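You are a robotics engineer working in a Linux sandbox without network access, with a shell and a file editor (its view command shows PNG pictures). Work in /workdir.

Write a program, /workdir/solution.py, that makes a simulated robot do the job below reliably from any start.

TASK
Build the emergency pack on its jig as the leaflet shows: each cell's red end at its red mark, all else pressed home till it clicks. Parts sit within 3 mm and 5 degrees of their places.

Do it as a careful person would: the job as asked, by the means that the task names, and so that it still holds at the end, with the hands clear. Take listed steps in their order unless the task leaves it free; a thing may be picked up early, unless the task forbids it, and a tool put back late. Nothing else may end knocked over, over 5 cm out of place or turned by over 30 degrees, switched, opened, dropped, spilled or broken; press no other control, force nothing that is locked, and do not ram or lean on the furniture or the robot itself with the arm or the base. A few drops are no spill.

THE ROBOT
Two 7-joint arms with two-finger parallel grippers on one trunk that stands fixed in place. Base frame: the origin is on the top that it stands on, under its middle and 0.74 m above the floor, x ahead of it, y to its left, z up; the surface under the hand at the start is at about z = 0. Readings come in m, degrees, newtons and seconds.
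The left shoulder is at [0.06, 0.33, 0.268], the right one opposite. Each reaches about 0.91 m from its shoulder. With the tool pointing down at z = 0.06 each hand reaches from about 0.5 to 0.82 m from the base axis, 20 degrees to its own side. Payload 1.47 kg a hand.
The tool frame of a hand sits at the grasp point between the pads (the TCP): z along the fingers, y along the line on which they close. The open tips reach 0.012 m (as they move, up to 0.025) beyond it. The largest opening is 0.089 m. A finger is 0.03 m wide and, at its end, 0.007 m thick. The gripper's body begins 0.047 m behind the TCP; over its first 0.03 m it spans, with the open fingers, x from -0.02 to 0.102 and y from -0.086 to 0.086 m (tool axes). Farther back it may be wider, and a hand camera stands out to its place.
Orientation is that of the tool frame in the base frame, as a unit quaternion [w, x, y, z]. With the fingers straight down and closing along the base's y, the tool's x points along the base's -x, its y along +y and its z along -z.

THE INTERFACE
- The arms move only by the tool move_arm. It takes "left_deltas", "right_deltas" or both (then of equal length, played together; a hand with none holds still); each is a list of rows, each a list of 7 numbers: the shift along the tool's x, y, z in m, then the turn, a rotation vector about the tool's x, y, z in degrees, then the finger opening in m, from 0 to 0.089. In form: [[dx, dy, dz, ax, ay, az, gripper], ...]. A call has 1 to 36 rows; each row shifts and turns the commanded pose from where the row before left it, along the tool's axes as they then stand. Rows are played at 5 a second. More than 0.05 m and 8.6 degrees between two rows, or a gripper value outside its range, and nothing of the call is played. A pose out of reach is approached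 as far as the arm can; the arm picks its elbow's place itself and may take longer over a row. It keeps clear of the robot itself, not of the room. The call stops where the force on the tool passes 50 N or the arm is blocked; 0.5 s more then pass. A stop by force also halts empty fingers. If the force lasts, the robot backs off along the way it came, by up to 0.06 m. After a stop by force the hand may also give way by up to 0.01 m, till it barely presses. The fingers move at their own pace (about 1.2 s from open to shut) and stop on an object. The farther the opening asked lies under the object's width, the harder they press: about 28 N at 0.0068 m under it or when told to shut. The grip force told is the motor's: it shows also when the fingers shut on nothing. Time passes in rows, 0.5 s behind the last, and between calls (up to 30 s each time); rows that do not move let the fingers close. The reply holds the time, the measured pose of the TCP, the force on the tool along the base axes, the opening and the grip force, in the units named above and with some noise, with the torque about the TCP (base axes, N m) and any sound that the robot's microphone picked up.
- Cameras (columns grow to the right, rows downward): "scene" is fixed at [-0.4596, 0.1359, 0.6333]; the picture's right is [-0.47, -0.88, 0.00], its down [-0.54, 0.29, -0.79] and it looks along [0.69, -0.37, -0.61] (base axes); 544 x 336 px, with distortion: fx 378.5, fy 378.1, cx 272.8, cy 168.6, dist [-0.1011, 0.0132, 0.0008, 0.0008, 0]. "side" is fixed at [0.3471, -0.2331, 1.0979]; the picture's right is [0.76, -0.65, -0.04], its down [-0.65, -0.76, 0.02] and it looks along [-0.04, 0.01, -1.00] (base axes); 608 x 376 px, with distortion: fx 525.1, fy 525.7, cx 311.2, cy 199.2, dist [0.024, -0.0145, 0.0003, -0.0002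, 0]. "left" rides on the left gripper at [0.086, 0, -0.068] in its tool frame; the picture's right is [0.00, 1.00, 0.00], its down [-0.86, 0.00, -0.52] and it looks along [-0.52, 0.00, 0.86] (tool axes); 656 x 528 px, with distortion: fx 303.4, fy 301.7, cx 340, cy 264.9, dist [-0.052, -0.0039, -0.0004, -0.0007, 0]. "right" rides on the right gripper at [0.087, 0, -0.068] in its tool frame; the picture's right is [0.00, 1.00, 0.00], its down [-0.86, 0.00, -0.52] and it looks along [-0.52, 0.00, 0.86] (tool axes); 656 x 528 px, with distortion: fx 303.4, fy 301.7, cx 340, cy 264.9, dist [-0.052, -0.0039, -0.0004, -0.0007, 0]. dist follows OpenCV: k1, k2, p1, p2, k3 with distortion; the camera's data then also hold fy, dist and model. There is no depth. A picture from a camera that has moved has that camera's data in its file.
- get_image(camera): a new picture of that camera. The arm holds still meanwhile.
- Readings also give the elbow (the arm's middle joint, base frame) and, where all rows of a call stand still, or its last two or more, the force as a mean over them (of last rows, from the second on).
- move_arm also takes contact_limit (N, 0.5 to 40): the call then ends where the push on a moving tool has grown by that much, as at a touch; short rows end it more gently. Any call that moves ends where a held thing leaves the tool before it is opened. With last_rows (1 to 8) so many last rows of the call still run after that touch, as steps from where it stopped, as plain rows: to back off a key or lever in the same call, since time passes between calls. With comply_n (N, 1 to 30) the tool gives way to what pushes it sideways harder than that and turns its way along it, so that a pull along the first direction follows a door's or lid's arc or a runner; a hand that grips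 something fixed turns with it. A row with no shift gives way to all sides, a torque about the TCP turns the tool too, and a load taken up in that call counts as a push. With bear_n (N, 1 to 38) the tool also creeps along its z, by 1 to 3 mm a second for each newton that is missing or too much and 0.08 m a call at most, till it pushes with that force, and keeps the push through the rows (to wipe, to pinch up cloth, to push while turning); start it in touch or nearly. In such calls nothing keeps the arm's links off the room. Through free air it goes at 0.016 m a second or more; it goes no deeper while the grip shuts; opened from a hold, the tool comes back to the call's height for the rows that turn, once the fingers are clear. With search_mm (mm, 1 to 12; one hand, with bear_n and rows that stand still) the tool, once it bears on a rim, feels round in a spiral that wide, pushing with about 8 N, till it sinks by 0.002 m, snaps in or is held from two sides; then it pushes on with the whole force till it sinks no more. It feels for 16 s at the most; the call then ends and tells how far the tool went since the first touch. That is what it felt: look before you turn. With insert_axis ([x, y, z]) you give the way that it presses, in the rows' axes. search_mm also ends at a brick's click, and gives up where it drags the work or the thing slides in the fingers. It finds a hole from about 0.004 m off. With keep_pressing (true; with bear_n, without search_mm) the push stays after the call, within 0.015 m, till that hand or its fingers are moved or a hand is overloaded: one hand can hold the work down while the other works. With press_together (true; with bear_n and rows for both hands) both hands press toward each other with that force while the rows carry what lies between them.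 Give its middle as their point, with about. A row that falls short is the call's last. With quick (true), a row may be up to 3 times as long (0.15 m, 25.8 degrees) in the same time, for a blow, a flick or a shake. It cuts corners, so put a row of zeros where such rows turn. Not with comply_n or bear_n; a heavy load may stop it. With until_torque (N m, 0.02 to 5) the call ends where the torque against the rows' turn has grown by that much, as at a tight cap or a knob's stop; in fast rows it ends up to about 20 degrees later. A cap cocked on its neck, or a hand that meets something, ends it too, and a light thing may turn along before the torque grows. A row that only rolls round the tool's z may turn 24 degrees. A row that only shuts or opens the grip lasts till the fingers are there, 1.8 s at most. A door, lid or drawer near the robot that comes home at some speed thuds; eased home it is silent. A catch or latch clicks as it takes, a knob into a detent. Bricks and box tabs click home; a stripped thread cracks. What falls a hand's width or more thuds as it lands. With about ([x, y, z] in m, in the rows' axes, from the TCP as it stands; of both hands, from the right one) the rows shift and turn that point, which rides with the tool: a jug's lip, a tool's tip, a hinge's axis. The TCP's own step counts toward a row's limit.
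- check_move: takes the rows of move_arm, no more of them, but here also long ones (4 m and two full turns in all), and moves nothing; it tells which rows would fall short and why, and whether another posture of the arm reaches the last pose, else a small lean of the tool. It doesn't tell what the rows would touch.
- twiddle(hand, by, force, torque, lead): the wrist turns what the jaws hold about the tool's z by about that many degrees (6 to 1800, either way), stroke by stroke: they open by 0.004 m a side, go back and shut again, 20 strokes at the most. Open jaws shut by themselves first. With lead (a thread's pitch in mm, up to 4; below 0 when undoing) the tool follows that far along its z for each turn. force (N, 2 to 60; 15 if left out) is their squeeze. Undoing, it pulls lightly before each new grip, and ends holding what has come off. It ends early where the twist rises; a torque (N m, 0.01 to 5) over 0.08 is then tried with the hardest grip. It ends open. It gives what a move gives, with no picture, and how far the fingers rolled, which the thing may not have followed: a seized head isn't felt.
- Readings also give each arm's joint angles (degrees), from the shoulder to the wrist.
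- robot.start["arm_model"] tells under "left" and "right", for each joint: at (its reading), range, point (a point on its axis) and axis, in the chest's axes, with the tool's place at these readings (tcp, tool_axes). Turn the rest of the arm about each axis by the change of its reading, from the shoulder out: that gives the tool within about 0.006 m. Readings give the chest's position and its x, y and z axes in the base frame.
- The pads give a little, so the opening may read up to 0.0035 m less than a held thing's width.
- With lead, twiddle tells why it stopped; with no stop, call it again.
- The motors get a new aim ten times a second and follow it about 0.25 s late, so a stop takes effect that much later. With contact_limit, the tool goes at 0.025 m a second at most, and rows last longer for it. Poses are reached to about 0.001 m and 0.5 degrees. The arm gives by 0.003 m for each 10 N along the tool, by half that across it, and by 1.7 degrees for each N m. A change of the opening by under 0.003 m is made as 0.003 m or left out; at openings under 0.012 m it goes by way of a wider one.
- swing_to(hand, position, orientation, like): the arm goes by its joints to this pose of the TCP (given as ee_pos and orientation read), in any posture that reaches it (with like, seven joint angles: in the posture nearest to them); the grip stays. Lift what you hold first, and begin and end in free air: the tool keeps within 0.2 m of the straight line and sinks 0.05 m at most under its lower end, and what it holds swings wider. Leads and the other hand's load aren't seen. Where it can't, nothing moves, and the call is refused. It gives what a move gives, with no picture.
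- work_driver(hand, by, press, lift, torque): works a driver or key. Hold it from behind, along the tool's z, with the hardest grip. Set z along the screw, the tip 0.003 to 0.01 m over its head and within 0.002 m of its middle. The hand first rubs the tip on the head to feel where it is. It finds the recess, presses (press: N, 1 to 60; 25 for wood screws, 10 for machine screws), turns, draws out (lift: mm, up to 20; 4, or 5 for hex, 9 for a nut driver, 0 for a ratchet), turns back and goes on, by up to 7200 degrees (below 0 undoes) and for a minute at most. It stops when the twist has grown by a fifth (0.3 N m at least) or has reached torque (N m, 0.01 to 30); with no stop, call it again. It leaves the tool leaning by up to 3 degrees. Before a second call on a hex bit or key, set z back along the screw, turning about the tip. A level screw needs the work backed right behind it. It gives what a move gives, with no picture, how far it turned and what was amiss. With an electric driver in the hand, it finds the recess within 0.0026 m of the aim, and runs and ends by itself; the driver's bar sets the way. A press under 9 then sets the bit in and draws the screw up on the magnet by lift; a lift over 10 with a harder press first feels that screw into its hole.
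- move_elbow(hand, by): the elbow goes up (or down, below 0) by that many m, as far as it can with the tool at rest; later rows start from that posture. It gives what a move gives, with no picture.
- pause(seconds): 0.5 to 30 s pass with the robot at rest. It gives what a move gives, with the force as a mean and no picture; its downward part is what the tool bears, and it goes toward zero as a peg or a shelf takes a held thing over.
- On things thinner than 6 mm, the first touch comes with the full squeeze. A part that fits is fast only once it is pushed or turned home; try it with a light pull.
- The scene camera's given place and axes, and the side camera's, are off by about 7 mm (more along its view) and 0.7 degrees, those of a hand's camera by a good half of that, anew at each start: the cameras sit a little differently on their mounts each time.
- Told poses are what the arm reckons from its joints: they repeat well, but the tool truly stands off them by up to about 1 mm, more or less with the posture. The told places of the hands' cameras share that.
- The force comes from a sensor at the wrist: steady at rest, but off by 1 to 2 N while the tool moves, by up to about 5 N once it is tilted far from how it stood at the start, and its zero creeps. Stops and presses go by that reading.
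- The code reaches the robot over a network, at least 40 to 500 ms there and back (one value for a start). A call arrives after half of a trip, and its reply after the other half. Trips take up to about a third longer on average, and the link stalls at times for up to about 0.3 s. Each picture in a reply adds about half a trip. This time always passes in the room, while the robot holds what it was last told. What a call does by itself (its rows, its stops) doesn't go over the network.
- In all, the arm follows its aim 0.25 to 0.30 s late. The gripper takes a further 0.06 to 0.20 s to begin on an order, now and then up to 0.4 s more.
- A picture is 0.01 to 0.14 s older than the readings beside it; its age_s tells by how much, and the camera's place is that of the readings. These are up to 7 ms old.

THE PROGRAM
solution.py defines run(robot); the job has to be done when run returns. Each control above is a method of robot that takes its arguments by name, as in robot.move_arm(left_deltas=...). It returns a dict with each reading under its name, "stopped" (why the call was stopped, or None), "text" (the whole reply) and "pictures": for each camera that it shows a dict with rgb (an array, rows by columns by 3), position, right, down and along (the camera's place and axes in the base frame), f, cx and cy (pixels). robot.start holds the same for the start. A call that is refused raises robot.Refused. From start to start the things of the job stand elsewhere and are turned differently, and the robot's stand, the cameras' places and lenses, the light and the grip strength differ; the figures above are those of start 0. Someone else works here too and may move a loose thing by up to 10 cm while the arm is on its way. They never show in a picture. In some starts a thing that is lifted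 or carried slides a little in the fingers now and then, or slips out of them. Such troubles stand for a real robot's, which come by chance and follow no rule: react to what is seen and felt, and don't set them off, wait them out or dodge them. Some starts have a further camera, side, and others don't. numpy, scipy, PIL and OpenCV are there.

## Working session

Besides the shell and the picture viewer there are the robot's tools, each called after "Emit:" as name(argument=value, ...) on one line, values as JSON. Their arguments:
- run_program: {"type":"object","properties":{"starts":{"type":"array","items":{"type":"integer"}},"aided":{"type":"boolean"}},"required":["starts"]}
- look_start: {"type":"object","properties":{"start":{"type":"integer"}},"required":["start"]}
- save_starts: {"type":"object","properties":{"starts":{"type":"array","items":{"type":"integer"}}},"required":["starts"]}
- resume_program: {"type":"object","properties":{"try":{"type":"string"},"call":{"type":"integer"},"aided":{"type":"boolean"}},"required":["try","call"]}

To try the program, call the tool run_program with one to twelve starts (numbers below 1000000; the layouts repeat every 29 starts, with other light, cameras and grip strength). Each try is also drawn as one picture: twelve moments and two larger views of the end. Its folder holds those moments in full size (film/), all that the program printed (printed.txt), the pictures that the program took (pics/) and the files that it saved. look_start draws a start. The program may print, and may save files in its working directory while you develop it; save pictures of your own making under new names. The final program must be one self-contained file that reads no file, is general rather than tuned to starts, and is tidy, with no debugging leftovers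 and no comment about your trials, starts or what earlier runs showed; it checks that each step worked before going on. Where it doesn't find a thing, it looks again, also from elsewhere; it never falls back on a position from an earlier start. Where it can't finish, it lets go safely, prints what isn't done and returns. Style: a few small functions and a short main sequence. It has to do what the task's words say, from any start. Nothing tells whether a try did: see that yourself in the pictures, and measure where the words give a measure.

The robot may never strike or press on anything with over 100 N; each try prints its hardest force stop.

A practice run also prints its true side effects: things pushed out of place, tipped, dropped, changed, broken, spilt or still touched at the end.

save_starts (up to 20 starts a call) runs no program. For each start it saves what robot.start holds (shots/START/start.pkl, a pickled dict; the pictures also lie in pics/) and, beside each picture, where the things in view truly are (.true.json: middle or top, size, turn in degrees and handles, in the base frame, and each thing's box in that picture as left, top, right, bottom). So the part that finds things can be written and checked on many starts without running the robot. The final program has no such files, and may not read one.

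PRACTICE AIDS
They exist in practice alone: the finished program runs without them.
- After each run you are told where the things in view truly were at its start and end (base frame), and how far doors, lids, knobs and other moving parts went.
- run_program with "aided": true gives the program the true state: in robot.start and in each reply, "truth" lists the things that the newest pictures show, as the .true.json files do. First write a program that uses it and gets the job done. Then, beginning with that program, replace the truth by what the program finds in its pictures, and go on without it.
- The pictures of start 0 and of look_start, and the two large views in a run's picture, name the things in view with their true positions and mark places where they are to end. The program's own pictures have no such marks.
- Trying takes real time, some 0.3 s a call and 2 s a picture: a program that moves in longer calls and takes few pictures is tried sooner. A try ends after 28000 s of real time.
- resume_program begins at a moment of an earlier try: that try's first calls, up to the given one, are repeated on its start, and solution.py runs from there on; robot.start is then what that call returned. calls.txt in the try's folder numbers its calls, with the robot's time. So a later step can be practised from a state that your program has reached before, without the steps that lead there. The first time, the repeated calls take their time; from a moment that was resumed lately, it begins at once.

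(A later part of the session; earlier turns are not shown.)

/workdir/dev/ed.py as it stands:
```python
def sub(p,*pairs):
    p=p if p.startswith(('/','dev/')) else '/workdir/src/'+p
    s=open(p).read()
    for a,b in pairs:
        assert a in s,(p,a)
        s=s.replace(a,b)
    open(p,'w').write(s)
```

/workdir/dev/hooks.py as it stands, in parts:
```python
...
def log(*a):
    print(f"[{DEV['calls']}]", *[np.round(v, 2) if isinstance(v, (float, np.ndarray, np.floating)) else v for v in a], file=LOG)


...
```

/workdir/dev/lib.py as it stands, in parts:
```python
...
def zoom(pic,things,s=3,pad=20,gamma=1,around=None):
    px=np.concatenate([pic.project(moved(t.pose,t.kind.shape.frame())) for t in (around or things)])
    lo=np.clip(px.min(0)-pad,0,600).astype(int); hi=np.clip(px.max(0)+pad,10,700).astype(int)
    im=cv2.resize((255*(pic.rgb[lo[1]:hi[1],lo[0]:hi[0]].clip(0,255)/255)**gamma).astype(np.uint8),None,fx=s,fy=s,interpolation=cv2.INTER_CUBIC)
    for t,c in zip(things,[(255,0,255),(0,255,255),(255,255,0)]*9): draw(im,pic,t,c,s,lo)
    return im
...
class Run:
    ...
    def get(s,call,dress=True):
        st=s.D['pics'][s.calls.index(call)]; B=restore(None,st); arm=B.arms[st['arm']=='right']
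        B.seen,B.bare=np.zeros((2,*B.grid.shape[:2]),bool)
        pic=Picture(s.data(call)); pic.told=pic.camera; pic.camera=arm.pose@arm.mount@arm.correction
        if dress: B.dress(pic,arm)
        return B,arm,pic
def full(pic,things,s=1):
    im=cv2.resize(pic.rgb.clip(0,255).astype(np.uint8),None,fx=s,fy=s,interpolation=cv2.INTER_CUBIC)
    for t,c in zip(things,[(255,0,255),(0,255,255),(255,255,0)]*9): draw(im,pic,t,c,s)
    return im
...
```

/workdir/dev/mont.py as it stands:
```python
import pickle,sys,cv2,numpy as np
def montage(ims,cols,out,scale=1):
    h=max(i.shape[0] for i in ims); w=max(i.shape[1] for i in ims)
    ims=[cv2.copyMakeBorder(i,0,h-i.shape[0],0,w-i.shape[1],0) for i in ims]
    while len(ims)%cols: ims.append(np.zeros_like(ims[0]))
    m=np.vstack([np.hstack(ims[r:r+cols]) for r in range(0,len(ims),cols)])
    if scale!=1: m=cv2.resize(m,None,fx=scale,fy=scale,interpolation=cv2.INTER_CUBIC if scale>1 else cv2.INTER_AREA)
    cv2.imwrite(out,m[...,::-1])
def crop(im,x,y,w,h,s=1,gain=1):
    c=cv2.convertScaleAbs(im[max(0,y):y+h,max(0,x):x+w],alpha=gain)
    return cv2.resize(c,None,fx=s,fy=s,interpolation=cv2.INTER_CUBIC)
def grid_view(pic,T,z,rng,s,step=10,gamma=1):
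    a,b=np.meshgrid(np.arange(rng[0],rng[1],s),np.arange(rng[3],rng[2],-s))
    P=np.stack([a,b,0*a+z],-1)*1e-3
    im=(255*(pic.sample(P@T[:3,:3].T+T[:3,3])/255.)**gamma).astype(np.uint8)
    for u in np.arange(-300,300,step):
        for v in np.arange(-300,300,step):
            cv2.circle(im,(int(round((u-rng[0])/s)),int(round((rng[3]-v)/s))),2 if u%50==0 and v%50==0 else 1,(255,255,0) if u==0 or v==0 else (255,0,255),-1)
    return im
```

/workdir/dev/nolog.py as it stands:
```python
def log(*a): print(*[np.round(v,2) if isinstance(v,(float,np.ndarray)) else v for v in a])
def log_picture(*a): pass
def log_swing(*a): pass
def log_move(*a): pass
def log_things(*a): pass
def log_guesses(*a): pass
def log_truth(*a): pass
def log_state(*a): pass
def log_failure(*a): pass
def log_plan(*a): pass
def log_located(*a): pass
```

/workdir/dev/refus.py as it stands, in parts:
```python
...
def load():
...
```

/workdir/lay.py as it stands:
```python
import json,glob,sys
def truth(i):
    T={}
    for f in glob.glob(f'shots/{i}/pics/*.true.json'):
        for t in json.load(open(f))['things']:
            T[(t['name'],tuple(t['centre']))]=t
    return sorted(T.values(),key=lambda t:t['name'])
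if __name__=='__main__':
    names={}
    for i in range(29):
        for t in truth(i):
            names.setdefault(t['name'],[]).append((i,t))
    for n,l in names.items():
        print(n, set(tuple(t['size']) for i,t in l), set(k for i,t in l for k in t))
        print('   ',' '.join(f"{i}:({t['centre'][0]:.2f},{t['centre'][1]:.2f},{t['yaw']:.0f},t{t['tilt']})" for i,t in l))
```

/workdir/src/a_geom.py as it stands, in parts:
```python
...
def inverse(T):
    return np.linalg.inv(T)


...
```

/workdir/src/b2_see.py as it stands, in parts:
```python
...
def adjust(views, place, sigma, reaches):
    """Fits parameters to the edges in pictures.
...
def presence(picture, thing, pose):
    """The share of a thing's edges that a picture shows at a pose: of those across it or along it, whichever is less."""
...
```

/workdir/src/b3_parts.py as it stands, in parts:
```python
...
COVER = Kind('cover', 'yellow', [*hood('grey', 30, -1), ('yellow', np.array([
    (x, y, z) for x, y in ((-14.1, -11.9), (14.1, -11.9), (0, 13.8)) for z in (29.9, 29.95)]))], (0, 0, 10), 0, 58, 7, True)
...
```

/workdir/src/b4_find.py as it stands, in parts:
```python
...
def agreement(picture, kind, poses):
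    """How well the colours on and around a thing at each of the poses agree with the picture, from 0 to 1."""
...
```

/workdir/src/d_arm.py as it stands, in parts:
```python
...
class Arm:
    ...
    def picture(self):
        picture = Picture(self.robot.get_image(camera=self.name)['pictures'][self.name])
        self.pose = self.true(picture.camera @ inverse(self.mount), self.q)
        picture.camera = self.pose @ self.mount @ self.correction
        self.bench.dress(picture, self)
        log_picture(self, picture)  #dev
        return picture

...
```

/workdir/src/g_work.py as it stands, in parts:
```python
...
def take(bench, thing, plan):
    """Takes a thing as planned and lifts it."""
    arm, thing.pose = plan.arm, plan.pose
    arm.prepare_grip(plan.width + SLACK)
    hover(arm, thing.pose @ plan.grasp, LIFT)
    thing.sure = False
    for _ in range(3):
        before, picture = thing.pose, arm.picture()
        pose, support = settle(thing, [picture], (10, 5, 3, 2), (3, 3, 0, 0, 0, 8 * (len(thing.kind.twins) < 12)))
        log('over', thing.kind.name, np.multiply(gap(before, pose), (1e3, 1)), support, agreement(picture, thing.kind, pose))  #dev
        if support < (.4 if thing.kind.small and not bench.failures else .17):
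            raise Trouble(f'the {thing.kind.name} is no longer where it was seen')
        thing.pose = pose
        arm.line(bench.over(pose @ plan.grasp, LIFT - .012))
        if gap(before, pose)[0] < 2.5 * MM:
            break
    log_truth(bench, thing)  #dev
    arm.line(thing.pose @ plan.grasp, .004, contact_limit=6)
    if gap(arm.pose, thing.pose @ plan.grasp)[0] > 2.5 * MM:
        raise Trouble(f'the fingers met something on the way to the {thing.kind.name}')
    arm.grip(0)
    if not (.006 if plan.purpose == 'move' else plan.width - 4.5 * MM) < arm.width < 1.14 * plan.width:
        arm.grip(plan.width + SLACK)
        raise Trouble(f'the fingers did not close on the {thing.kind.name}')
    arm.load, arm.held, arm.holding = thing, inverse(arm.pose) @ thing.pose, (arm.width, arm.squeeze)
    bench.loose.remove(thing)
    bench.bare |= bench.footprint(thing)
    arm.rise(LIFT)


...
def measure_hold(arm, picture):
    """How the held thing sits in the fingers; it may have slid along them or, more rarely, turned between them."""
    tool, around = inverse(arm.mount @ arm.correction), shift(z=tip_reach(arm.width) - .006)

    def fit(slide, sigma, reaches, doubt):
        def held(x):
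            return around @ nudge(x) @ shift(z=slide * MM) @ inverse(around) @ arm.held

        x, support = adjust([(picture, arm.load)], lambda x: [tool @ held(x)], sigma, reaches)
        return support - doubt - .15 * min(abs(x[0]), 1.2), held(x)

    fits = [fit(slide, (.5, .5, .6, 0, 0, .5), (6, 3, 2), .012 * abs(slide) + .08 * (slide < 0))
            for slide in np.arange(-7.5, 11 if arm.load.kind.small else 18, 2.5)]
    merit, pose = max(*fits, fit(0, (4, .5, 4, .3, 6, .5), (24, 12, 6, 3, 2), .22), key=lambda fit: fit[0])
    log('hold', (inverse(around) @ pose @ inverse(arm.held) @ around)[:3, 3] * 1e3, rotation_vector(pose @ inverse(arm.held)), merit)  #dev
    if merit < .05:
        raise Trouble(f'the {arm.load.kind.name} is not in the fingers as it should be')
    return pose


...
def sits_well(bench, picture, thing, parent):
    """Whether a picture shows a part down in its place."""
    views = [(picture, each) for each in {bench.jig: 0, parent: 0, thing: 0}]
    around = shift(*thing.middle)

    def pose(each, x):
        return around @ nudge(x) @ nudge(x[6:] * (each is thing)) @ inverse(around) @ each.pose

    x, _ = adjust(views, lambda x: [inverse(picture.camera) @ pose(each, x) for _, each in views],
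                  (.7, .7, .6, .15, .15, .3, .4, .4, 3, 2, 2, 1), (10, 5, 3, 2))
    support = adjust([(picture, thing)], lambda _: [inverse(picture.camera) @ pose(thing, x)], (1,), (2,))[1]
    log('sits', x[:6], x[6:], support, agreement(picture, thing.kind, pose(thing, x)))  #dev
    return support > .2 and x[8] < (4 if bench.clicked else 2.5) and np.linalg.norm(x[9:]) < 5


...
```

```bash
cd /workdir; cat src/f_plan.py src/c_kin.py
```

```text
# ---------------------------------------------------------------- planning how to take and put a part

LIFT = .036
AWKWARD = 3.5  # the cost above which it pays to move a part to a better place first
TIP_FROM, TIP_TO = 15, -64  # the pitch of the hand in taking a part that lies on its side, and in standing it up

Plan = collections.namedtuple('Plan', 'purpose cost arm pose grasp width goal')


def pinch(point, yaw, pitch, floor, width, back=0.):
    """The tool with its fingertips over a point, or back from it toward the camera, their lowest corner at floor."""
    tips = shift(point[0], point[1], floor + .0143 * abs(np.sin(np.radians(pitch)))) @ turn(z=yaw) @ shift(x=-back)
    return tips @ down(0, pitch) @ shift(z=-tip_reach(width))


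def span(thing, yaw):
    """How wide a thing is for fingers whose camera faces along yaw."""
    return np.ptp(moved(turn(z=-yaw), thing.corners)[:, 1])


def best_grasps(purpose, bench, thing, tools, width, extra=0., twins=(np.eye(4),)):
    """For each arm that can take a thing with one of these tool poses, given for each of its twins, the best way."""
    others = [other for other in bench.things if other is not thing]
    for arm in bench.arms:
        cost = arm.costs(tools, width + SLACK, others, LIFT)[1] + (extra(arm) if callable(extra) else extra)
        if cost.min() < np.inf:
            pose = thing.pose @ twins[cost.argmin() * len(twins) // len(tools)]
            yield Plan(purpose, cost.min(), arm, pose, inverse(pose) @ tools[cost.argmin()], width, None)


def seating_plans(bench, thing, seat):
    """Ways to take an upright thing so that the same hold brings it into its seat."""
    kind = thing.kind
    pitches, offsets = ((0, -12, 12, -28, 28), (0, -.04, .04, -.08, .08)) if kind is CASE else ((0, -12, 12), [0])
    ways = np.array(list(itertools.product((0, 180), pitches, offsets)))
    grasps = np.array([pinch(kind.hold + (along, 0, 0), kind.facing + side, pitch, kind.hold[2], kind.width)
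                       for side, pitch, along in ways])

    def at_seat(arm):
        cost = arm.costs(seat @ grasps, kind.width + SLACK, [], LIFT)[1] + abs(ways[:, 1:]) @ (1 / 8, 12)
        return np.concatenate([cost + 2 * abs(twin[2, 0]) for twin in kind.twins])

    tools = np.concatenate([thing.pose @ twin @ grasps for twin in kind.twins])
    return best_grasps('seat', bench, thing, tools, kind.width, at_seat, kind.twins)


def tipping_plans(bench, thing):
    """Ways to take a small thing by the corners of the pads, so that a quarter turn brings its top further up."""
    top, floor = thing.pose[:3, 2], 1.3 * MM if thing.kind.small else thing.middle[2]
    for way in [top] if abs(top[2]) < .7 else [side * thing.pose[:3, axis] for axis in (0, 1) for side in (-1, 1)]:
        yaw = heading(-way)
        back = .0165 - span(thing, yaw + 90) / 2
        tools = [pinch(thing.middle, yaw, TIP_FROM, floor, span(thing, yaw), back)]
        yield from best_grasps('tip', bench, thing, tools, span(thing, yaw))


def moving_plans(bench, thing):
    """Ways to take a thing just to put it elsewhere: the hand may lean far, and be askew or off its middle."""
    kind, corners = thing.kind, thing.corners
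    usual, lowest = moved(thing.pose, kind.hold)[2] + 3.5 * MM * (kind is BOARD), max(corners[:, 2].min(), 0) + 1.5 * MM
    level = heading(thing.pose[:3, np.argmin(abs(thing.pose[2, :2]))])
    pitches, heights = (range(-60, 41, 20), (0, 3.5, 7)) if thing.stray else (range(-60, 41, 10), [0])
    offsets = range(-2, 3) if thing.stray or kind is CELL else range(-1, 2)
    ways = np.array(list(itertools.product((0, 180), pitches, offsets, heights)))
    for skew in range(0, 180, 18):
        frame = turn(z=level + skew)
        floor = lowest if kind.small or kind is CELL and abs(frame[:3, 1] @ thing.pose[:3, 1]) > .9 else usual
        solid = moved(inverse(frame), corners[corners[:, 2] > floor])
        middle, (length, width, _) = (solid.min(0) + solid.max(0)) / 2, np.ptp(solid, axis=0)
        if width + SLACK < OPEN:
            stride = .04 if length > .1 else .005 if kind.small else .0065
            tools = [pinch(moved(frame, middle + (along * stride, 0, 0)), level + skew + side, pitch, floor + higher * MM,
                           width, -np.clip(.3 * pitch, -9, 9) * MM) for side, pitch, along, higher in ways]
            askew = abs(np.sin(np.radians(2 * skew))) * (len(kind.twins) < 12)
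            yield from best_grasps('move', bench, thing, tools, width, abs(ways[:, 1:]) @ (1 / 40, .6, .25) + 1.5 * askew)


def next_plans(bench, thing, seat):
    return sorted(seating_plans(bench, thing, seat) if thing.upright else tipping_plans(bench, thing),
                  key=lambda plan: plan.cost)


def with_goal(bench, thing, seat, plan, limit):
    """The plan with a free spot to put the thing on, from which the next step costs less than limit; or None."""
    tool, tipping = thing.pose @ plan.grasp, plan.purpose == 'tip'
    pitch = TIP_TO - TIP_FROM if tipping else 0
    posed = resting(thing.kind.shape, tool @ turn(y=-pitch) @ inverse(plan.grasp))[0]
    ended = resting(thing.kind.shape, tool @ turn(y=90 * tipping) @ inverse(plan.grasp))[0]
    others = [other for other in bench.things if other is not thing]
    hand = hand_balls(plan.width + SLACK)
    hand = moved(posed @ plan.grasp, hand[moved(posed @ plan.grasp, hand[:, :3])[:, 2] - hand[:, 3] < .035, :3])
    random, squares = np.random.default_rng(bench.failures), bench.squares.reshape(-1, 3)
    squares = squares[abs(np.linalg.norm(squares[:, :2] - plan.arm.chain.foot, axis=1) - .48) < .24]
    spots = planar(*squares[random.integers(len(squares), size=4000), :2].T, random.uniform(0, 360, 4000))
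    room = np.minimum(bench.openness(spots, moved(posed, thing.kind.shape.frame()), thing) - .02,
                      bench.openness(spots, hand, thing) - .012)
    places = spots[:, :3, 3]
    dislike = sum(np.linalg.norm(places - end, axis=1) for end in (thing.middle, bench.jig.middle))
    dislike += 4 * (.15 - clearance(balls_at(places + (0, 0, .1)), bench.tall, .15)) + 8 * np.maximum(0, .15 - places[:, 0])
    keep = np.flatnonzero(room > 0)[np.argsort((dislike + (.6 + bench.failures) * random.random(len(spots)))[room > 0])[:200]]
    if not len(keep):
        return None
    cost = plan.arm.costs(spots[keep] @ posed @ plan.grasp, plan.width + SLACK, others, LIFT)[1]
    cost += 1.5 * dislike[keep] + np.maximum(0, 1 - room[keep] / .03)
    plans = []
    for rank, i in enumerate(np.argsort(cost)[:80]):
        if cost[i] < np.inf and not (plans and (rank > 12 or cost[i] > min(plan.cost for plan in plans) - .5)):
            then = [step.cost for step in next_plans(bench, Thing(thing.kind, spots[keep[i]] @ ended), seat)]
            plans += [plan._replace(cost=cost[i] + c, goal=spots[keep[i]] @ posed) for c in then[:1] if c < limit]
    return min(plans, key=lambda plan: plan.cost, default=None)


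def choose_plan(bench, thing, seat):
    """How to go on with a thing: to its seat, upright, or to a better place."""
    direct = [] if thing.stray and thing.kind.small and not thing.sure else next_plans(bench, thing, seat)

    def options():
        yield from (plan for plan in direct if plan.cost < AWKWARD)
        moves = sorted(moving_plans(bench, thing), key=lambda plan: plan.cost)
        yield from sorted(direct + [plan._replace(cost=plan.cost + 1) for plan in moves[:6]], key=lambda plan: plan.cost)

    limit = direct[0].cost - .7 if thing.upright and direct else np.inf
    for plan in options():
        plan = plan if plan.purpose == 'seat' else with_goal(bench, thing, seat, plan, limit)
        if plan:
            return plan
    bench.explore(bench.jig.middle)
    raise Trouble(f'no way was found to take the {thing.kind.name}')


# ---------------------------------------------------------------- kinematics and clearance

class Chain:
    """The kinematics of one arm, for many postures at once."""

    def __init__(self, model, chest):
        self.at, self.limits = np.radians(model['at']), np.radians(model['range'])
        self.points = np.array(model['point']) + chest
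        self.axes = np.array(model['axis']) / np.linalg.norm(model['axis'], axis=1)[:, None]
        self.skews = np.array([np.cross(np.eye(3), a) for a in self.axes])
        self.tcp = np.array(model['tcp']) + chest
        self.tool = Rotation.from_matrix(np.transpose(model['tool_axes'])).as_matrix()
        self.foot, self.sense = self.points[0, :2], np.sign(self.axes[0, 2])

    def forward(self, q):
        """Tool poses, joint places and joint axes."""
        angles = np.atleast_2d(q) - self.at
        R, t, places, axes = np.eye(3), np.zeros((len(angles), 3)), [], []
        for a, point, axis, K in zip(angles.T[..., None, None], self.points, self.axes, self.skews):
            places.append(R @ point + t)
            R = R @ (np.eye(3) + np.sin(a) * K + (1 - np.cos(a)) * (K @ K))
            axes.append(R @ axis)
            t = places[-1] - R @ point
        T = np.tile(np.eye(4), (len(angles), 1, 1))
        T[:, :3, :3], T[:, :3, 3] = R @ self.tool, R @ self.tcp + t
        return T, np.stack(places, 1), np.stack(axes, 1)

    def plain_posture(self, T):
        """A first guess for each pose, with the elbow up."""
        azimuth = np.arctan2(*(T[:, :2, 3] - .25 * T[:, :2, 2] - self.foot).T[::-1])
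        roll = (np.arctan2(-T[:, 0, 1], T[:, 1, 1]) - azimuth) % (2 * np.pi) - np.pi
        q = np.tile(np.radians([0, 10, 0, 120, 0, 50, 0]), (len(T), 1))
        q[:, 0], q[:, 6] = self.sense * azimuth, -self.sense * roll
        return q

    def solve(self, T, near=None):
        """Joint angles for the poses T, and which of them are reached."""
        T = np.reshape(T, (-1, 4, 4))
        q = self.plain_posture(T) if near is None else np.zeros((len(T), 7)) + near
        for step in range(40 if near is None else 14):
            now, places, axes = self.forward(q)
            twist = Rotation.from_matrix(T[:, :3, :3] @ now[:, :3, :3].transpose(0, 2, 1)).as_rotvec()
            error = np.c_[T[:, :3, 3] - now[:, :3, 3], .2 * twist]
            J = np.concatenate([np.cross(axes, now[:, None, :3, 3] - places), .2 * axes], 2)
            weight, aim = np.zeros_like(q), np.clip(q, -2.5, 2.5)
            if near is None and step < 32:
                weight[:, 2], aim[:, 2], weight[:, 6] = 1e-5, 0, 1e-4 * (abs(q[:, 6]) > 2.5)
            H = J @ J.transpose(0, 2, 1) + np.eye(7) * (weight[:, None] + (1e-3 if step < 6 else 3e-5))
            dq = np.linalg.solve(H, J @ error[..., None] + (weight * (aim - q))[..., None])[..., 0]
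            dq /= np.maximum(1, abs(dq).max(1) / .3)[:, None]
            q = np.clip(q + dq, self.limits[:, 0] + .05, self.limits[:, 1] - .05)
        return q, np.linalg.norm(error, axis=1) < 3e-4

    def strain(self, q):
        """How awkward postures are: joints near their ends, a twisted or straight elbow, a reach behind the pole."""
        room = np.minimum(q - self.limits[:, 0], self.limits[:, 1] - q)
        wanted = np.radians([20, 20, 20, 12, 20, 20, 40])
        return (3 * (np.maximum(0, 1 - room / wanted) ** 2).sum(1) + q[:, 2] ** 2 + 2 * np.maximum(0, .8 - q[:, 3])
                + 4 * np.maximum(0, q[:, 0] - 1.7))


def tip_reach(opening):
    """How far the fingertips stand beyond the TCP at an opening."""
    return np.sqrt(.05 ** 2 - (opening / 2 - .011) ** 2) - .0253


def hand_balls(opening):
    """The hand as balls (x, y, z, radius) in the tool frame."""
    half, tip = opening / 2 / MM, tip_reach(opening) / MM
    side = [(x, half + y, tip - z, 0) for x in (-15, 15) for y in (0, 6.5) for z in (0, 28)]
    side += [(x, half + 3.25, tip - 3.25, 3.25) for x in np.linspace(-11.75, 11.75, 6)]
    side += [(x, half + 3.25, tip - z, 3.25) for x in (-11.75, 11.75) for z in (8, 13, 18, 23)]
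    side += [(x, half + 8, tip - z, 4) for x in (-5, 5) for z in (10, 17, 24)]
    side += [(0, half + 9, tip - 46, 15), (0, half + 24, tip - 60, 14), (0, 41 + .72 * half, -42 - .55 * half, 15),
             (0, 30, -66, 28), (0, 22, -100, 34), (-44, 7, -90, 17), (-44, 7, -107, 17)]
    middle = [(0, 0, -66, 27), (0, 0, -135, 44), (0, 10, -170, 47), (0, 0, -215, 44), (0, 0, -255, 44),
              (95, 0, -81, 20), (72, 0, -99, 10), (52, 0, -112, 10)]
    return np.array(side + [(x, -y, z, r) for x, y, z, r in side] + middle) * MM


@functools.cache
def hand_kind(millimetres):
    """The hand as its camera sees it: the pads exactly, the rest generously."""
    half, tip = millimetres / 2, tip_reach(millimetres * MM) / MM
    pad = [(x * side, half + y, tip - z) for side in (-1, 1) for y in (0, 6.5) for x, z in ((13, 0), (15, 2), (15, 39))]
    links = [(x * side, y, z) for side in (-1, 1) for x, y, z in (
        (9, half + 5, tip - 6), (9, half + 13, tip - 6), (17, half + 1, tip - 36), (17, half + 24, tip - 36),
        (17, half - 8, tip - 55), (22, 0, -50), (22, 62 + .72 * half, -45))]
    pieces = [(colour, np.multiply(points, (1, side, 1))) for colour, points in (('black', pad), ('hidden', links))
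              for side in (-1, 1)]
    return Kind('hand', 'black', [box('hidden', (-30, 34), (-70, 70), (-130, -44)), *pieces])


# The ends of the open fingers before a light ground, in the tool frame.
FINGERS = Thing(Kind('fingers', 'black', [
    patch('white', (-900, 900), (-900, 900), 100), box('hidden', (-30, 34), (-90, 90), (-60, -32)),
    *[box('black', x, np.multiply(side, y), (-40, z)) for side in (-1, 1) for x, y, z in (
        ((-13, 15), (46.4, 52.05), 11.35), ((-14.25, 12), (44.35, 47), 11.3), ((-9, 9), (47, 57.5), 0))]]), np.eye(4))


def arm_balls(places, axes):
    """The arm as balls, from its joint places and axes: (postures, balls, 4). The first five are its upper part."""
    shoulder, elbow, wrist = places[:, 1], places[:, 3], places[:, 5]
    upper, fore = places[:, 2] - shoulder, axes[:, 4] * ((elbow - wrist) * axes[:, 4]).sum(1, keepdims=True)
    aside = axes * np.sign(axes[0, 0, 2])  # the arms are mirror images of each other
    centres = [shoulder + s * upper + out * aside[:, 1] for s, out in ((0, .065), (.3, .06), (.3, 0), (.55, 0), (.8, 0))]
    centres += [elbow - out * aside[:, 3] for out in (0, .065)]
    centres += [wrist + s * fore - out * aside[:, 3] for s, out in ((.9, .065), (.85, 0), (.68, 0), (.51, 0))]
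    centres += [wrist + s * fore - out * aside[:, 5] for s, out in ((.34, .015), (.17, .045), (0, .045), (0, 0))]
    return np.pad(np.stack(centres, 1), ((0, 0), (0, 0), (0, 1)), constant_values=.056)


Block = collections.namedtuple('Block', 'into half rounding middle extent')


def block(T, half, rounding=0.):
    """An obstacle: a box of these half sizes at T, grown by a radius."""
    return Block(inverse(T), np.array(half, float), rounding, T[:3, 3], abs(T[:3, :3]) @ half + rounding)


TOP = block(shift(z=-1), (5, 5, 1))
CLUTTER = block(shift(z=-.975), (5, 5, 1))  # the layer in which a part may lie unseen


def balls_at(points):
    """Points as single balls without a radius."""
    return np.pad(np.reshape(points, (-1, 1, 3)), ((0, 0), (0, 0), (0, 1)))


def clearance(balls, blocks, ample=.04):
    """The least distance between the balls of each posture and the obstacles, as far as it is under ample."""
    least = np.full(len(balls), ample)
    low, high = (balls[..., :3] - balls[..., 3:]).min(1) - ample, (balls[..., :3] + balls[..., 3:]).max(1) + ample
    for into, half, rounding, middle, extent in blocks:
        near = ((low < middle + extent) & (high > middle - extent)).all(1)
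        if near.any():
            d = abs(moved(into, balls[near, :, :3])) - half
            distance = np.linalg.norm(np.maximum(d, 0), axis=2) + np.minimum(d.max(2), 0)
            least[near] = np.minimum(least[near], (distance - balls[near, :, 3]).min(1) - rounding)
    return least


def blocked(eye, rays, blocks):
    """Which unit rays from a point meet an obstacle before they meet the bench."""
    met, lengths = np.zeros(len(rays), bool), -eye[2] / np.minimum(rays[:, 2:], -.01)
    for into, half, rounding, *_ in blocks:
        start, ways = moved(into, eye), rays @ into[:3, :3].T
        if half[:2].any():
            met |= crosses(start, ways, -half - .006, half + .006)
        else:
            passing = start[2] - ways[:, 2] * (ways[:, :2] @ start[:2]) / (1.000001 - ways[:, 2] ** 2)
            toward = np.clip(passing, -half[2], half[2])[:, None] * (0, 0, 1) - start
            nearest = start + ways * np.clip((ways * toward).sum(1, keepdims=True), 0, lengths)
            met |= np.linalg.norm(nearest - np.clip(nearest, -half, half), axis=1) < .85 * rounding
    return met


def stand_blocks(feet):
    """The robot's fixed pieces: the camera pole and the feet of the arms."""
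    blocks = [block(shift(z=.02), (0, 0, .02), .057), block(shift(-.02, 0, .1), (.085, .018, .005), .009),
              block(shift(-.077, 0, .1), (0, 0, 0), .043), block(shift(-.08, 0, .41) @ turn(y=-14), (0, 0, .32), .022)]
    for x, y in feet:
        blocks += [block(shift(x, y, .14), (0, 0, .14), .063), block(shift(x - .07, y, .04), (.02, .015, .01), .015)]
    return blocks
```

```bash
cd /workdir; ./r <<'E'
from ed import *
sub('g_work.py',('''support, agreement(picture, thing.kind, pose))  #dev
        if support < (.4 if thing.kind.small and not bench.failures else .17):
''','''support, presence(picture, thing, pose))  #dev
        if (support - .15 if thing.kind.small else presence(picture, thing, pose)) < .25 * .75 ** bench.failures:
'''),
('''    if merit < .05:
''','''    if merit < .05 or not arm.load.kind.small and presence(picture, arm.load, arm.pose @ pose) < .12:
'''),
('''    support = adjust([(picture, thing)], lambda _: [inverse(picture.camera) @ pose(thing, x)], (1,), (2,))[1]
    log('sits', x[:6], x[6:], support, agreement(picture, thing.kind, pose(thing, x)))  #dev
    return support > .2 and x[8] < (4 if bench.clicked else 2.5) and np.linalg.norm(x[9:]) < 5
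''','''    log('sits', x[:6], x[6:], presence(picture, thing, pose(thing, x)))  #dev
    level = x[8] < (4 if bench.clicked else 2.5) and np.linalg.norm(x[9:]) < 5
    return level and presence(picture, thing, pose(thing, x)) > .25
'''))
E
python3 dev/build.py maxfail=14
```

```text
2212 lines
```

Emit:
run_program(starts=[183,184,185,189,190,191], aided=true)

```text
start 183: the program ran to its end; ended at 1111 s after 670 calls; force stops 0; side effects: none; picture: runs/045_start183/film.png
truly, at the start (base frame, m): white pack case middle [0.487, -0.102, 0.008], turned -5.0 degrees; charger board middle [0.101, 0.139, 0.01], turned 147.0 degrees; yellow cell middle [0.675, -0.114, 0.015], turned -4.0 degrees; yellow cell middle [0.723, -0.117, 0.015], turned -4.0 degrees; yellow cell middle [0.771, -0.12, 0.015], turned -4.0 degrees; blue relay middle [0.297, 0.118, 0.009], turned 79.0 degrees; red fuse middle [0.312, -0.195, 0.006], turned -52.0 degrees; orange mains terminal middle [0.213, -0.092, 0.007], turned 121.0 degrees; green lamp terminal middle [0.189, -0.046, 0.007], turned 99.0 degrees; cord grip middle [0.269, -0.124, 0.006], turned -162.0 degrees; cord grip middle [0.257, -0.052, 0.006], turned 15.0 degrees; long pack lid middle [0.774, 0.128, 0.015], turned 77.0 degrees; grey terminal cover middle [0.859, -0.191, 0.015], turned -32.0 degrees; red test button middle [0.595, -0.239, 0.007], turned 19.0 degrees; green charge lens middle [0.617, 0.1, 0.007], turned 83.0 degrees; emergency pack leaflet middle [0.47, 0.311, 0.133], turned -10.0 degrees
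truly, at the end (base frame, m): white pack case middle [0.472, 0.01, 0.018], turned -4.0 degrees; charger board middle [0.43, 0.013, 0.026], turned -4.0 degrees; yellow cell middle [0.574, 0.004, 0.025], turned -4.0 degrees; yellow cell middle [0.54, 0.005, 0.025], turned 176.0 degrees; yellow cell middle [0.506, 0.009, 0.025], turned -4.0 degrees; blue relay middle [0.426, 0.024, 0.027], turned 176.0 degrees; red fuse middle [0.424, 0.001, 0.026], turned -4.0 degrees; orange mains terminal middle [0.389, 0.027, 0.026], turned 177.0 degrees; green lamp terminal middle [0.387, 0.005, 0.026], turned 176.0 degrees; cord grip middle [0.361, 0.006, 0.023], turned -4.0 degrees; cord grip middle [0.362, 0.03, 0.023], turned -4.0 degrees; long pack lid middle [0.504, 0.008, 0.029], turned -4.0 degrees; grey terminal cover middle [0.375, 0.017, 0.029], turned -4.0 degrees; red test button middle [0.434, 0.013, 0.047], turned 82.0 degrees; green charge lens middle [0.469, 0.01, 0.047], turned 100.0 degrees
Trying again: the board slipped out of the fingers.
The pack is built.
calls 664 t 1110.7 cpu 146

start 184: the program ran to its end; ended at 1262 s after 651 calls; force stops 0; side effects: none; picture: runs/045_start184/film.png
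truly, at the start (base frame, m): white pack case middle [0.237, 0.221, 0.008], turned -88.0 degrees; charger board middle [0.369, 0.413, 0.01], turned -83.0 degrees; yellow cell middle [0.25, -0.046, 0.015], turned -89.0 degrees; yellow cell middle [0.251, -0.094, 0.015], turned -89.0 degrees; yellow cell middle [0.252, -0.142, 0.015], turned -89.0 degrees; blue relay middle [0.318, 0.508, 0.009], turned 142.0 degrees; red fuse middle [0.207, 0.425, 0.006], turned -31.0 degrees; orange mains terminal middle [0.439, 0.475, 0.007], turned 6.0 degrees; green lamp terminal middle [0.443, 0.149, 0.007], turned -14.0 degrees; cord grip middle [0.126, 0.14, 0.006], turned -92.0 degrees; cord grip middle [0.303, 0.379, 0.006], turned 19.0 degrees; long pack lid middle [0.436, -0.162, 0.015], turned 103.0 degrees; grey terminal cover middle [0.135, -0.177, 0.015], turned 120.0 degrees; red test button middle [0.349, -0.066, 0.007], turned 148.0 degrees; green charge lens middle [0.172, -0.083, 0.007], turned -70.0 degrees; emergency pack leaflet middle [0.569, 0.217, 0.133], turned -90.0 degrees
truly, at the end (base frame, m): white pack case middle [0.356, 0.166, 0.018], turned -89.0 degrees; charger board middle [0.356, 0.208, 0.026], turned -89.0 degrees; yellow cell middle [0.359, 0.064, 0.025], turned -89.0 degrees; yellow cell middle [0.357, 0.098, 0.026], turned 91.0 degrees; yellow cell middle [0.356, 0.132, 0.025], turned -89.0 degrees; blue relay middle [0.366, 0.213, 0.027], turned 91.0 degrees; red fuse middle [0.342, 0.213, 0.026], turned -90.0 degrees; orange mains terminal middle [0.366, 0.25, 0.026], turned 91.0 degrees; green lamp terminal middle [0.344, 0.25, 0.026], turned 91.0 degrees; cord grip middle [0.342, 0.277, 0.023], turned 92.0 degrees; cord grip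 middle [0.366, 0.277, 0.023], turned 91.0 degrees; long pack lid middle [0.357, 0.134, 0.029], turned -89.0 degrees; grey terminal cover middle [0.354, 0.264, 0.029], turned -89.0 degrees; red test button middle [0.355, 0.204, 0.047], turned 54.0 degrees; green charge lens middle [0.356, 0.169, 0.047], turned -23.0 degrees
Trying again: the fuse is no longer where it was seen.
The pack is built.
calls 649 t 1261.8 cpu 129

start 185: the program ran to its end; ended at 1184 s after 667 calls; force stops 0; side effects: none; picture: runs/045_start185/film.png
truly, at the start (base frame, m): white pack case middle [0.299, -0.188, 0.008], turned -39.0 degrees; charger board middle [-0.017, -0.14, 0.01], turned 74.0 degrees; yellow cell middle [0.449, -0.331, 0.015], turned -41.0 degrees; yellow cell middle [0.485, -0.363, 0.015], turned -41.0 degrees; yellow cell middle [0.522, -0.394, 0.015], turned -41.0 degrees; blue relay middle [0.137, -0.154, 0.009], turned -5.0 degrees; red fuse middle [0.258, 0.124, 0.006], turned -109.0 degrees; orange mains terminal middle [0.391, -0.01, 0.007], turned 46.0 degrees; green lamp terminal middle [0.219, -0.234, 0.007], turned 126.0 degrees; cord grip middle [0.478, -0.053, 0.006], turned -143.0 degrees; cord grip middle [0.114, -0.227, 0.006], turned -49.0 degrees; long pack lid middle [0.707, -0.327, 0.015], turned 51.0 degrees; grey terminal cover middle [0.52, -0.529, 0.015], turned -168.0 degrees; red test button middle [0.558, -0.086, 0.007], turned 85.0 degrees; green charge lens middle [0.589, -0.309, 0.007], turned -83.0 degrees; emergency pack leaflet middle [0.587, 0.066, 0.133], turned -43.0 degrees
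truly, at the end (base frame, m): white pack case middle [0.362, -0.111, 0.018], turned -41.0 degrees; charger board middle [0.33, -0.083, 0.026], turned -41.0 degrees; yellow cell middle [0.439, -0.177, 0.026], turned -41.0 degrees; yellow cell middle [0.413, -0.155, 0.025], turned 139.0 degrees; yellow cell middle [0.387, -0.133, 0.025], turned -41.0 degrees; blue relay middle [0.333, -0.071, 0.027], turned -42.0 degrees; red fuse middle [0.317, -0.089, 0.026], turned 139.0 degrees; orange mains terminal middle [0.305, -0.047, 0.026], turned 139.0 degrees; green lamp terminal middle [0.29, -0.064, 0.026], turned -41.0 degrees; cord grip middle [0.285, -0.029, 0.023], turned 139.0 degrees; cord grip middle [0.27, -0.047, 0.023], turned -41.0 degrees; long pack lid middle [0.386, -0.131, 0.029], turned -41.0 degrees; grey terminal cover middle [0.288, -0.047, 0.029], turned -41.0 degrees; red test button middle [0.333, -0.086, 0.047], turned 144.0 degrees; green charge lens middle [0.359, -0.108, 0.047], turned -9.0 degrees
Trying again: the right arm has no free way.
The pack is built.
calls 664 t 1183.5 cpu 98

start 189: the program ran to its end; ended at 1369 s after 834 calls; force stops 0; side effects: none; picture: runs/045_start189/film.png
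truly, at the start (base frame, m): white pack case middle [0.228, 0.219, 0.008], turned 64.0 degrees; charger board middle [0.416, 0.363, 0.01], turned -123.0 degrees; yellow cell middle [0.237, -0.09, 0.015], turned -95.0 degrees; yellow cell middle [0.232, -0.138, 0.015], turned -95.0 degrees; yellow cell middle [0.228, -0.186, 0.015], turned -95.0 degrees; blue relay middle [0.439, 0.502, 0.009], turned 10.0 degrees; red fuse middle [0.439, 0.063, 0.006], turned 175.0 degrees; orange mains terminal middle [0.439, 0.545, 0.007], turned -109.0 degrees; green lamp terminal middle [0.322, 0.422, 0.007], turned -143.0 degrees; cord grip middle [0.475, 0.203, 0.006], turned 65.0 degrees; cord grip middle [0.491, 0.284, 0.006], turned -13.0 degrees; long pack lid middle [0.425, -0.186, 0.015], turned -76.0 degrees; grey terminal cover middle [0.383, -0.341, 0.015], turned -139.0 degrees; red test button middle [0.174, 0.003, 0.007], turned -29.0 degrees; green charge lens middle [0.488, 0.103, 0.007], turned -65.0 degrees; emergency pack leaflet middle [0.622, 0.142, 0.133], turned -95.0 degrees
truly, at the end (base frame, m): white pack case middle [0.365, 0.109, 0.018], turned -95.0 degrees; charger board middle [0.368, 0.151, 0.026], turned -95.0 degrees; yellow cell middle [0.357, 0.008, 0.025], turned -95.0 degrees; yellow cell middle [0.363, 0.074, 0.026], turned -95.0 degrees; yellow cell middle [0.358, 0.042, 0.026], turned 85.0 degrees; red fuse middle [0.356, 0.157, 0.026], turned -95.0 degrees; green lamp terminal middle [0.361, 0.194, 0.026], turned 84.0 degrees; cord grip middle [0.363, 0.221, 0.023], turned 85.0 degrees; cord grip middle [0.387, 0.218, 0.023], turned 85.0 degrees; long pack lid middle [0.362, 0.077, 0.029], turned -95.0 degrees; grey terminal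 cover middle [0.374, 0.206, 0.029], turned -95.0 degrees; red test button middle [0.368, 0.147, 0.048], turned -153.0 degrees; green charge lens middle [0.365, 0.112, 0.047], turned -158.0 degrees
Trying again: the cell slipped out of the fingers.
Trying again: the cover is no longer where it was seen.
Trying again: the button slipped out of the fingers.
The pack is built.
calls 833 t 1368.6 cpu 101

start 190: the program ran to its end; ended at 1029 s after 547 calls; force stops 0; side effects: none; picture: runs/045_start190/film.png
truly, at the start (base frame, m): white pack case middle [0.125, 0.076, 0.008], turned -83.0 degrees; charger board middle [0.366, 0.278, 0.01], turned 69.0 degrees; yellow cell middle [0.254, -0.232, 0.015], turned -87.0 degrees; yellow cell middle [0.256, -0.28, 0.015], turned -87.0 degrees; yellow cell middle [0.258, -0.328, 0.015], turned -87.0 degrees; blue relay middle [0.233, 0.224, 0.009], turned 18.0 degrees; red fuse middle [0.235, 0.316, 0.006], turned 41.0 degrees; orange mains terminal middle [0.228, 0.174, 0.007], turned -127.0 degrees; green lamp terminal middle [0.212, 0.001, 0.007], turned 57.0 degrees; cord grip middle [0.435, 0.032, 0.006], turned 169.0 degrees; cord grip middle [0.192, 0.12, 0.006], turned 40.0 degrees; long pack lid middle [0.488, -0.343, 0.015], turned -146.0 degrees; grey terminal cover middle [0.205, -0.132, 0.015], turned -103.0 degrees; red test button middle [0.499, -0.219, 0.007], turned -103.0 degrees; green charge lens middle [0.171, -0.335, 0.007], turned 10.0 degrees; emergency pack leaflet middle [0.63, 0.033, 0.133], turned -86.0 degrees
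truly, at the end (base frame, m): white pack case middle [0.353, -0.016, 0.018], turned -87.0 degrees; charger board middle [0.381, 0.23, 0.006], turned -5.0 degrees; yellow cell middle [0.254, -0.232, 0.015], turned -87.0 degrees; yellow cell middle [0.256, -0.28, 0.015], turned -87.0 degrees; yellow cell middle [0.258, -0.328, 0.015], turned -87.0 degrees; blue relay middle [0.233, 0.224, 0.009], turned 18.0 degrees; red fuse middle [0.235, 0.316, 0.006], turned 41.0 degrees; orange mains terminal middle [0.228, 0.174, 0.007], turned -127.0 degrees; green lamp terminal middle [0.212, 0.001, 0.007], turned 57.0 degrees; cord grip middle [0.435, 0.032, 0.006], turned 169.0 degrees; cord grip middle [0.192, 0.12, 0.006], turned 40.0 degrees; long pack lid middle [0.488, -0.343, 0.015], turned -146.0 degrees; grey terminal cover middle [0.205, -0.132, 0.015], turned -103.0 degrees; red test button middle [0.499, -0.219, 0.007], turned -103.0 degrees; green charge lens middle [0.171, -0.335, 0.007], turned 10.0 degrees
Trying again: the board slipped out of the fingers.
Trying again: no board was found.
Trying again: no board was found.
Trying again: no board was found.
Stopped: no board was found. Not fitted: board, fuse, relay, green terminal, orange terminal, cord grip, cord grip, cell, cell, cell, lid, cover, lens, button
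calls 547 t 1028.6 cpu 134

start 191: the program ran to its end; ended at 1107 s after 691 calls; force stops 1, the hardest at 50 N; side effects: none; picture: runs/045_start191/film.png
truly, at the start (base frame, m): white pack case middle [0.181, -0.131, 0.008], turned 112.0 degrees; charger board middle [0.264, 0.121, 0.01], turned -180.0 degrees; yellow cell middle [0.261, -0.345, 0.015], turned -89.0 degrees; yellow cell middle [0.262, -0.393, 0.015], turned -89.0 degrees; yellow cell middle [0.262, -0.441, 0.015], turned -89.0 degrees; blue relay middle [0.108, 0.113, 0.009], turned -158.0 degrees; red fuse middle [0.488, 0.067, 0.006], turned -141.0 degrees; orange mains terminal middle [0.168, 0.054, 0.007], turned -69.0 degrees; green lamp terminal middle [0.203, 0.173, 0.007], turned -81.0 degrees; cord grip middle [0.398, 0.094, 0.006], turned -134.0 degrees; cord grip middle [0.461, -0.004, 0.006], turned 52.0 degrees; long pack lid middle [0.548, -0.475, 0.015], turned 117.0 degrees; grey terminal cover middle [0.177, -0.44, 0.015], turned 129.0 degrees; red test button middle [0.476, -0.2, 0.007], turned 146.0 degrees; green charge lens middle [0.335, -0.437, 0.007], turned -3.0 degrees; emergency pack leaflet middle [0.639, -0.114, 0.133], turned -92.0 degrees
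truly, at the end (base frame, m): white pack case middle [0.367, -0.133, 0.018], turned -89.0 degrees; charger board middle [0.366, -0.091, 0.026], turned -89.0 degrees; yellow cell middle [0.37, -0.235, 0.025], turned -89.0 degrees; yellow cell middle [0.367, -0.201, 0.025], turned 91.0 degrees; yellow cell middle [0.368, -0.168, 0.026], turned -89.0 degrees; blue relay middle [0.377, -0.086, 0.027], turned -89.0 degrees; red fuse middle [0.353, -0.086, 0.026], turned 91.0 degrees; orange mains terminal middle [0.377, -0.049, 0.026], turned -89.0 degrees; green lamp terminal middle [0.354, -0.049, 0.026], turned -89.0 degrees; cord grip middle [0.376, -0.022, 0.023], turned 91.0 degrees; cord grip middle [0.353, -0.023, 0.023], turned -89.0 degrees; long pack lid middle [0.367, -0.165, 0.029], turned -89.0 degrees; grey terminal cover middle [0.365, -0.036, 0.029], turned -89.0 degrees; red test button middle [0.366, -0.095, 0.047], turned -75.0 degrees; green charge lens middle [0.366, -0.13, 0.047], turned 166.0 degrees
Trying again: the cover is no longer where it was seen.
The pack is built.
calls 686 t 1107.1 cpu 70
```

```bash
cd /workdir; grep -a "over cover" runs/045*/log.txt | cut -c1-150; grep -a -n "FAILURE" runs/045_start190/log.txt | head -2; grep -a -B14 -A25 "FAILURE 1 " runs/045_start190/log.txt | cut -c1-200
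```

```text
runs/045_start183/log.txt:[572] over cover [0.82 0.42] 0.64 0.72
runs/045_start183/log.txt:[590] over cover [0.85 0.23] 0.52 0.5
runs/045_start184/log.txt:[572] over cover [0.36 0.62] 0.65 0.62
runs/045_start185/log.txt:[587] over cover [0.19 0.14] 0.36 0.34
runs/045_start189/log.txt:[639] over cover [0. 0.] 0.0 0.0
runs/045_start189/log.txt:[663] over cover [1.75 0.09] 0.55 0.49
runs/045_start191/log.txt:[580] over cover [0.94 0.  ] 0.27 0.18
runs/045_start191/log.txt:[587] over cover [0.38 0.8 ] 0.41 0.42
runs/045_start191/log.txt:[606] over cover [0.03 0.05] 0.53 0.56
73:[109] FAILURE 1 the board slipped out of the fingers
128:[215] FAILURE 2 no board was found
[95]     l 1 [0. 0. 0.]  z 86.0 e [ 0.2 -0.8 -0.4] F [0.2 0.2 0.4] w 63.7 0.0 
[95] STATE 1 board t 166.3 cpu 21.33
[96]     l 1 [  0.1  -0.  -14. ] {'contact_limit': 15} z 99.9 e [ 0.7 -0.4 -0.3] F [0.2 0.  0.4] w 63.7 0.1 
[97]     l 1 [0. 0. 0.]  z 99.8 e [-0.5 -0.7 -0.2] F [ 0.2 -0.1  0.5] w 88.3 0.0 
[99] things boar(365,278,0.67)
[99] plan board seat left 0.0 at [365.5  278.33   9.4 ] pitch -0.0 
[100]     l 1 [0. 0. 0.]  z 75.03 e [-0.1  0.   0.7] F [-0.1 -0.5  1.1] w 31.5 0.0 
[103] over board [0.26 0.16] 0.76 0.8
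[104]     l 1 [-0.68  0.43 11.81]  z 56.31 e [-0.5 -0.5  0.4] F [0.3 0.  0.5] w 31.5 0.1 
[104] truth charger board [ 0.25 -0.4   0.6 ] yaw 69.0 68.57 tilt 0
[105]     l 7 [-0. -0. 24.] {'contact_limit': 6} z 33.2 e [-0.2  0.  -0.5] F [0.5 0.1 0.5] w 31.5 0.1 
[106]     l 1 [0. 0. 0.]  z 33.1 e [-0.1  0.2 -0.4] F [ 0.4 -0.1  0.7] w 20.0 28.4 
[107]     l 3 [  0.   0. -36.]  z 69.11 e [-0.5 -0.5 -0.4] F [0.4 0.1 0. ] w 20.0 28.3 
[109] SWING left [-24.49 -10.66   9.21   8.12   0.84   2.75  41.3 ] stopped (left hand): the held thing left the tool; the commanded pose is now the measured one
[109] FAILURE 1 the board slipped out of the fingers
[110]     l 1 [0. 0. 0.]  z 101.25 e [-0.7 -5.8  0.2] F [0.3 0.3 0.6] w 88.8 0.0 
[116]   stray 0 [345.37  25.45  25.25] [-0.22  0.01 -0.5 ] -1.16 0.04
[116]   stray 1 [347.87  25.56  28.13] [ 1.05 -0.92 -0.36] -1.2 0.03
[116]   stray 2 [350.18  26.65  33.19] [-0.37 -0.93 -2.18] -1.22 0.01
[116]   stray 3 [381.48 231.8    4.49] [-7.34  7.54 82.41] 0.28 0.08
[116]   stray 4 [381.44 232.43   9.16] [-5.84  1.68 84.35] 0.25 0.09
[116]   stray 5 [389.8  229.97  -1.66] [-16.18  22.83  76.55] 0.27 0.03
[116]   stray 6 [418.32 249.66  -1.05] [-38.2  -6.2 -30.9] 0.25 0.04
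[116]   stray 7 [423.92 252.21   0.56] [-29.39   0.53 -39.17] 0.25 0.04
[116]   stray 8 [423.36 248.58   3.06] [-28.02  -4.57 -35.12] 0.25 0.03
[116] located None
[116] things rela(234,224,0.89) oran(228,175,0.83)
[116] things rela(233,224,0.91) oran(226,173,0.89)
[116] things 
[118] things 
[120] things cove(205,-132,0.67) butt(499,-219,0.94)
[123] things 
[125] things 
[129] things cell(254,-232,0.93) cove(206,-131,0.88) gree(211,0,1.00)
[131] things 
[135] things lid(489,-343,0.80) butt(498,-219,0.97)
[138] things 
[141] things cell(258,-328,0.79) lens(171,-335,1.01)
[144] things 
[147] things 
```

```bash
cd /workdir; ./r <<'E'
from lib import *
R=Run(45,190)
ims=[]
for c in [c for c in R.calls if 110<c<117]:
    B,arm,pic=R.get(c)
    ims.append(full(pic,[]))
R=Run(45,191)
B,arm,pic=R.get(580); t=[t for t in B.loose if t.kind is COVER]; ims.append(zoom(pic,t,2))
B,arm,pic=R.get(587); t=[t for t in B.loose if t.kind is COVER]; ims.append(zoom(pic,t,2))
montage(ims,3,'/workdir/view/a.png')
E
```

```text
(no output)
```

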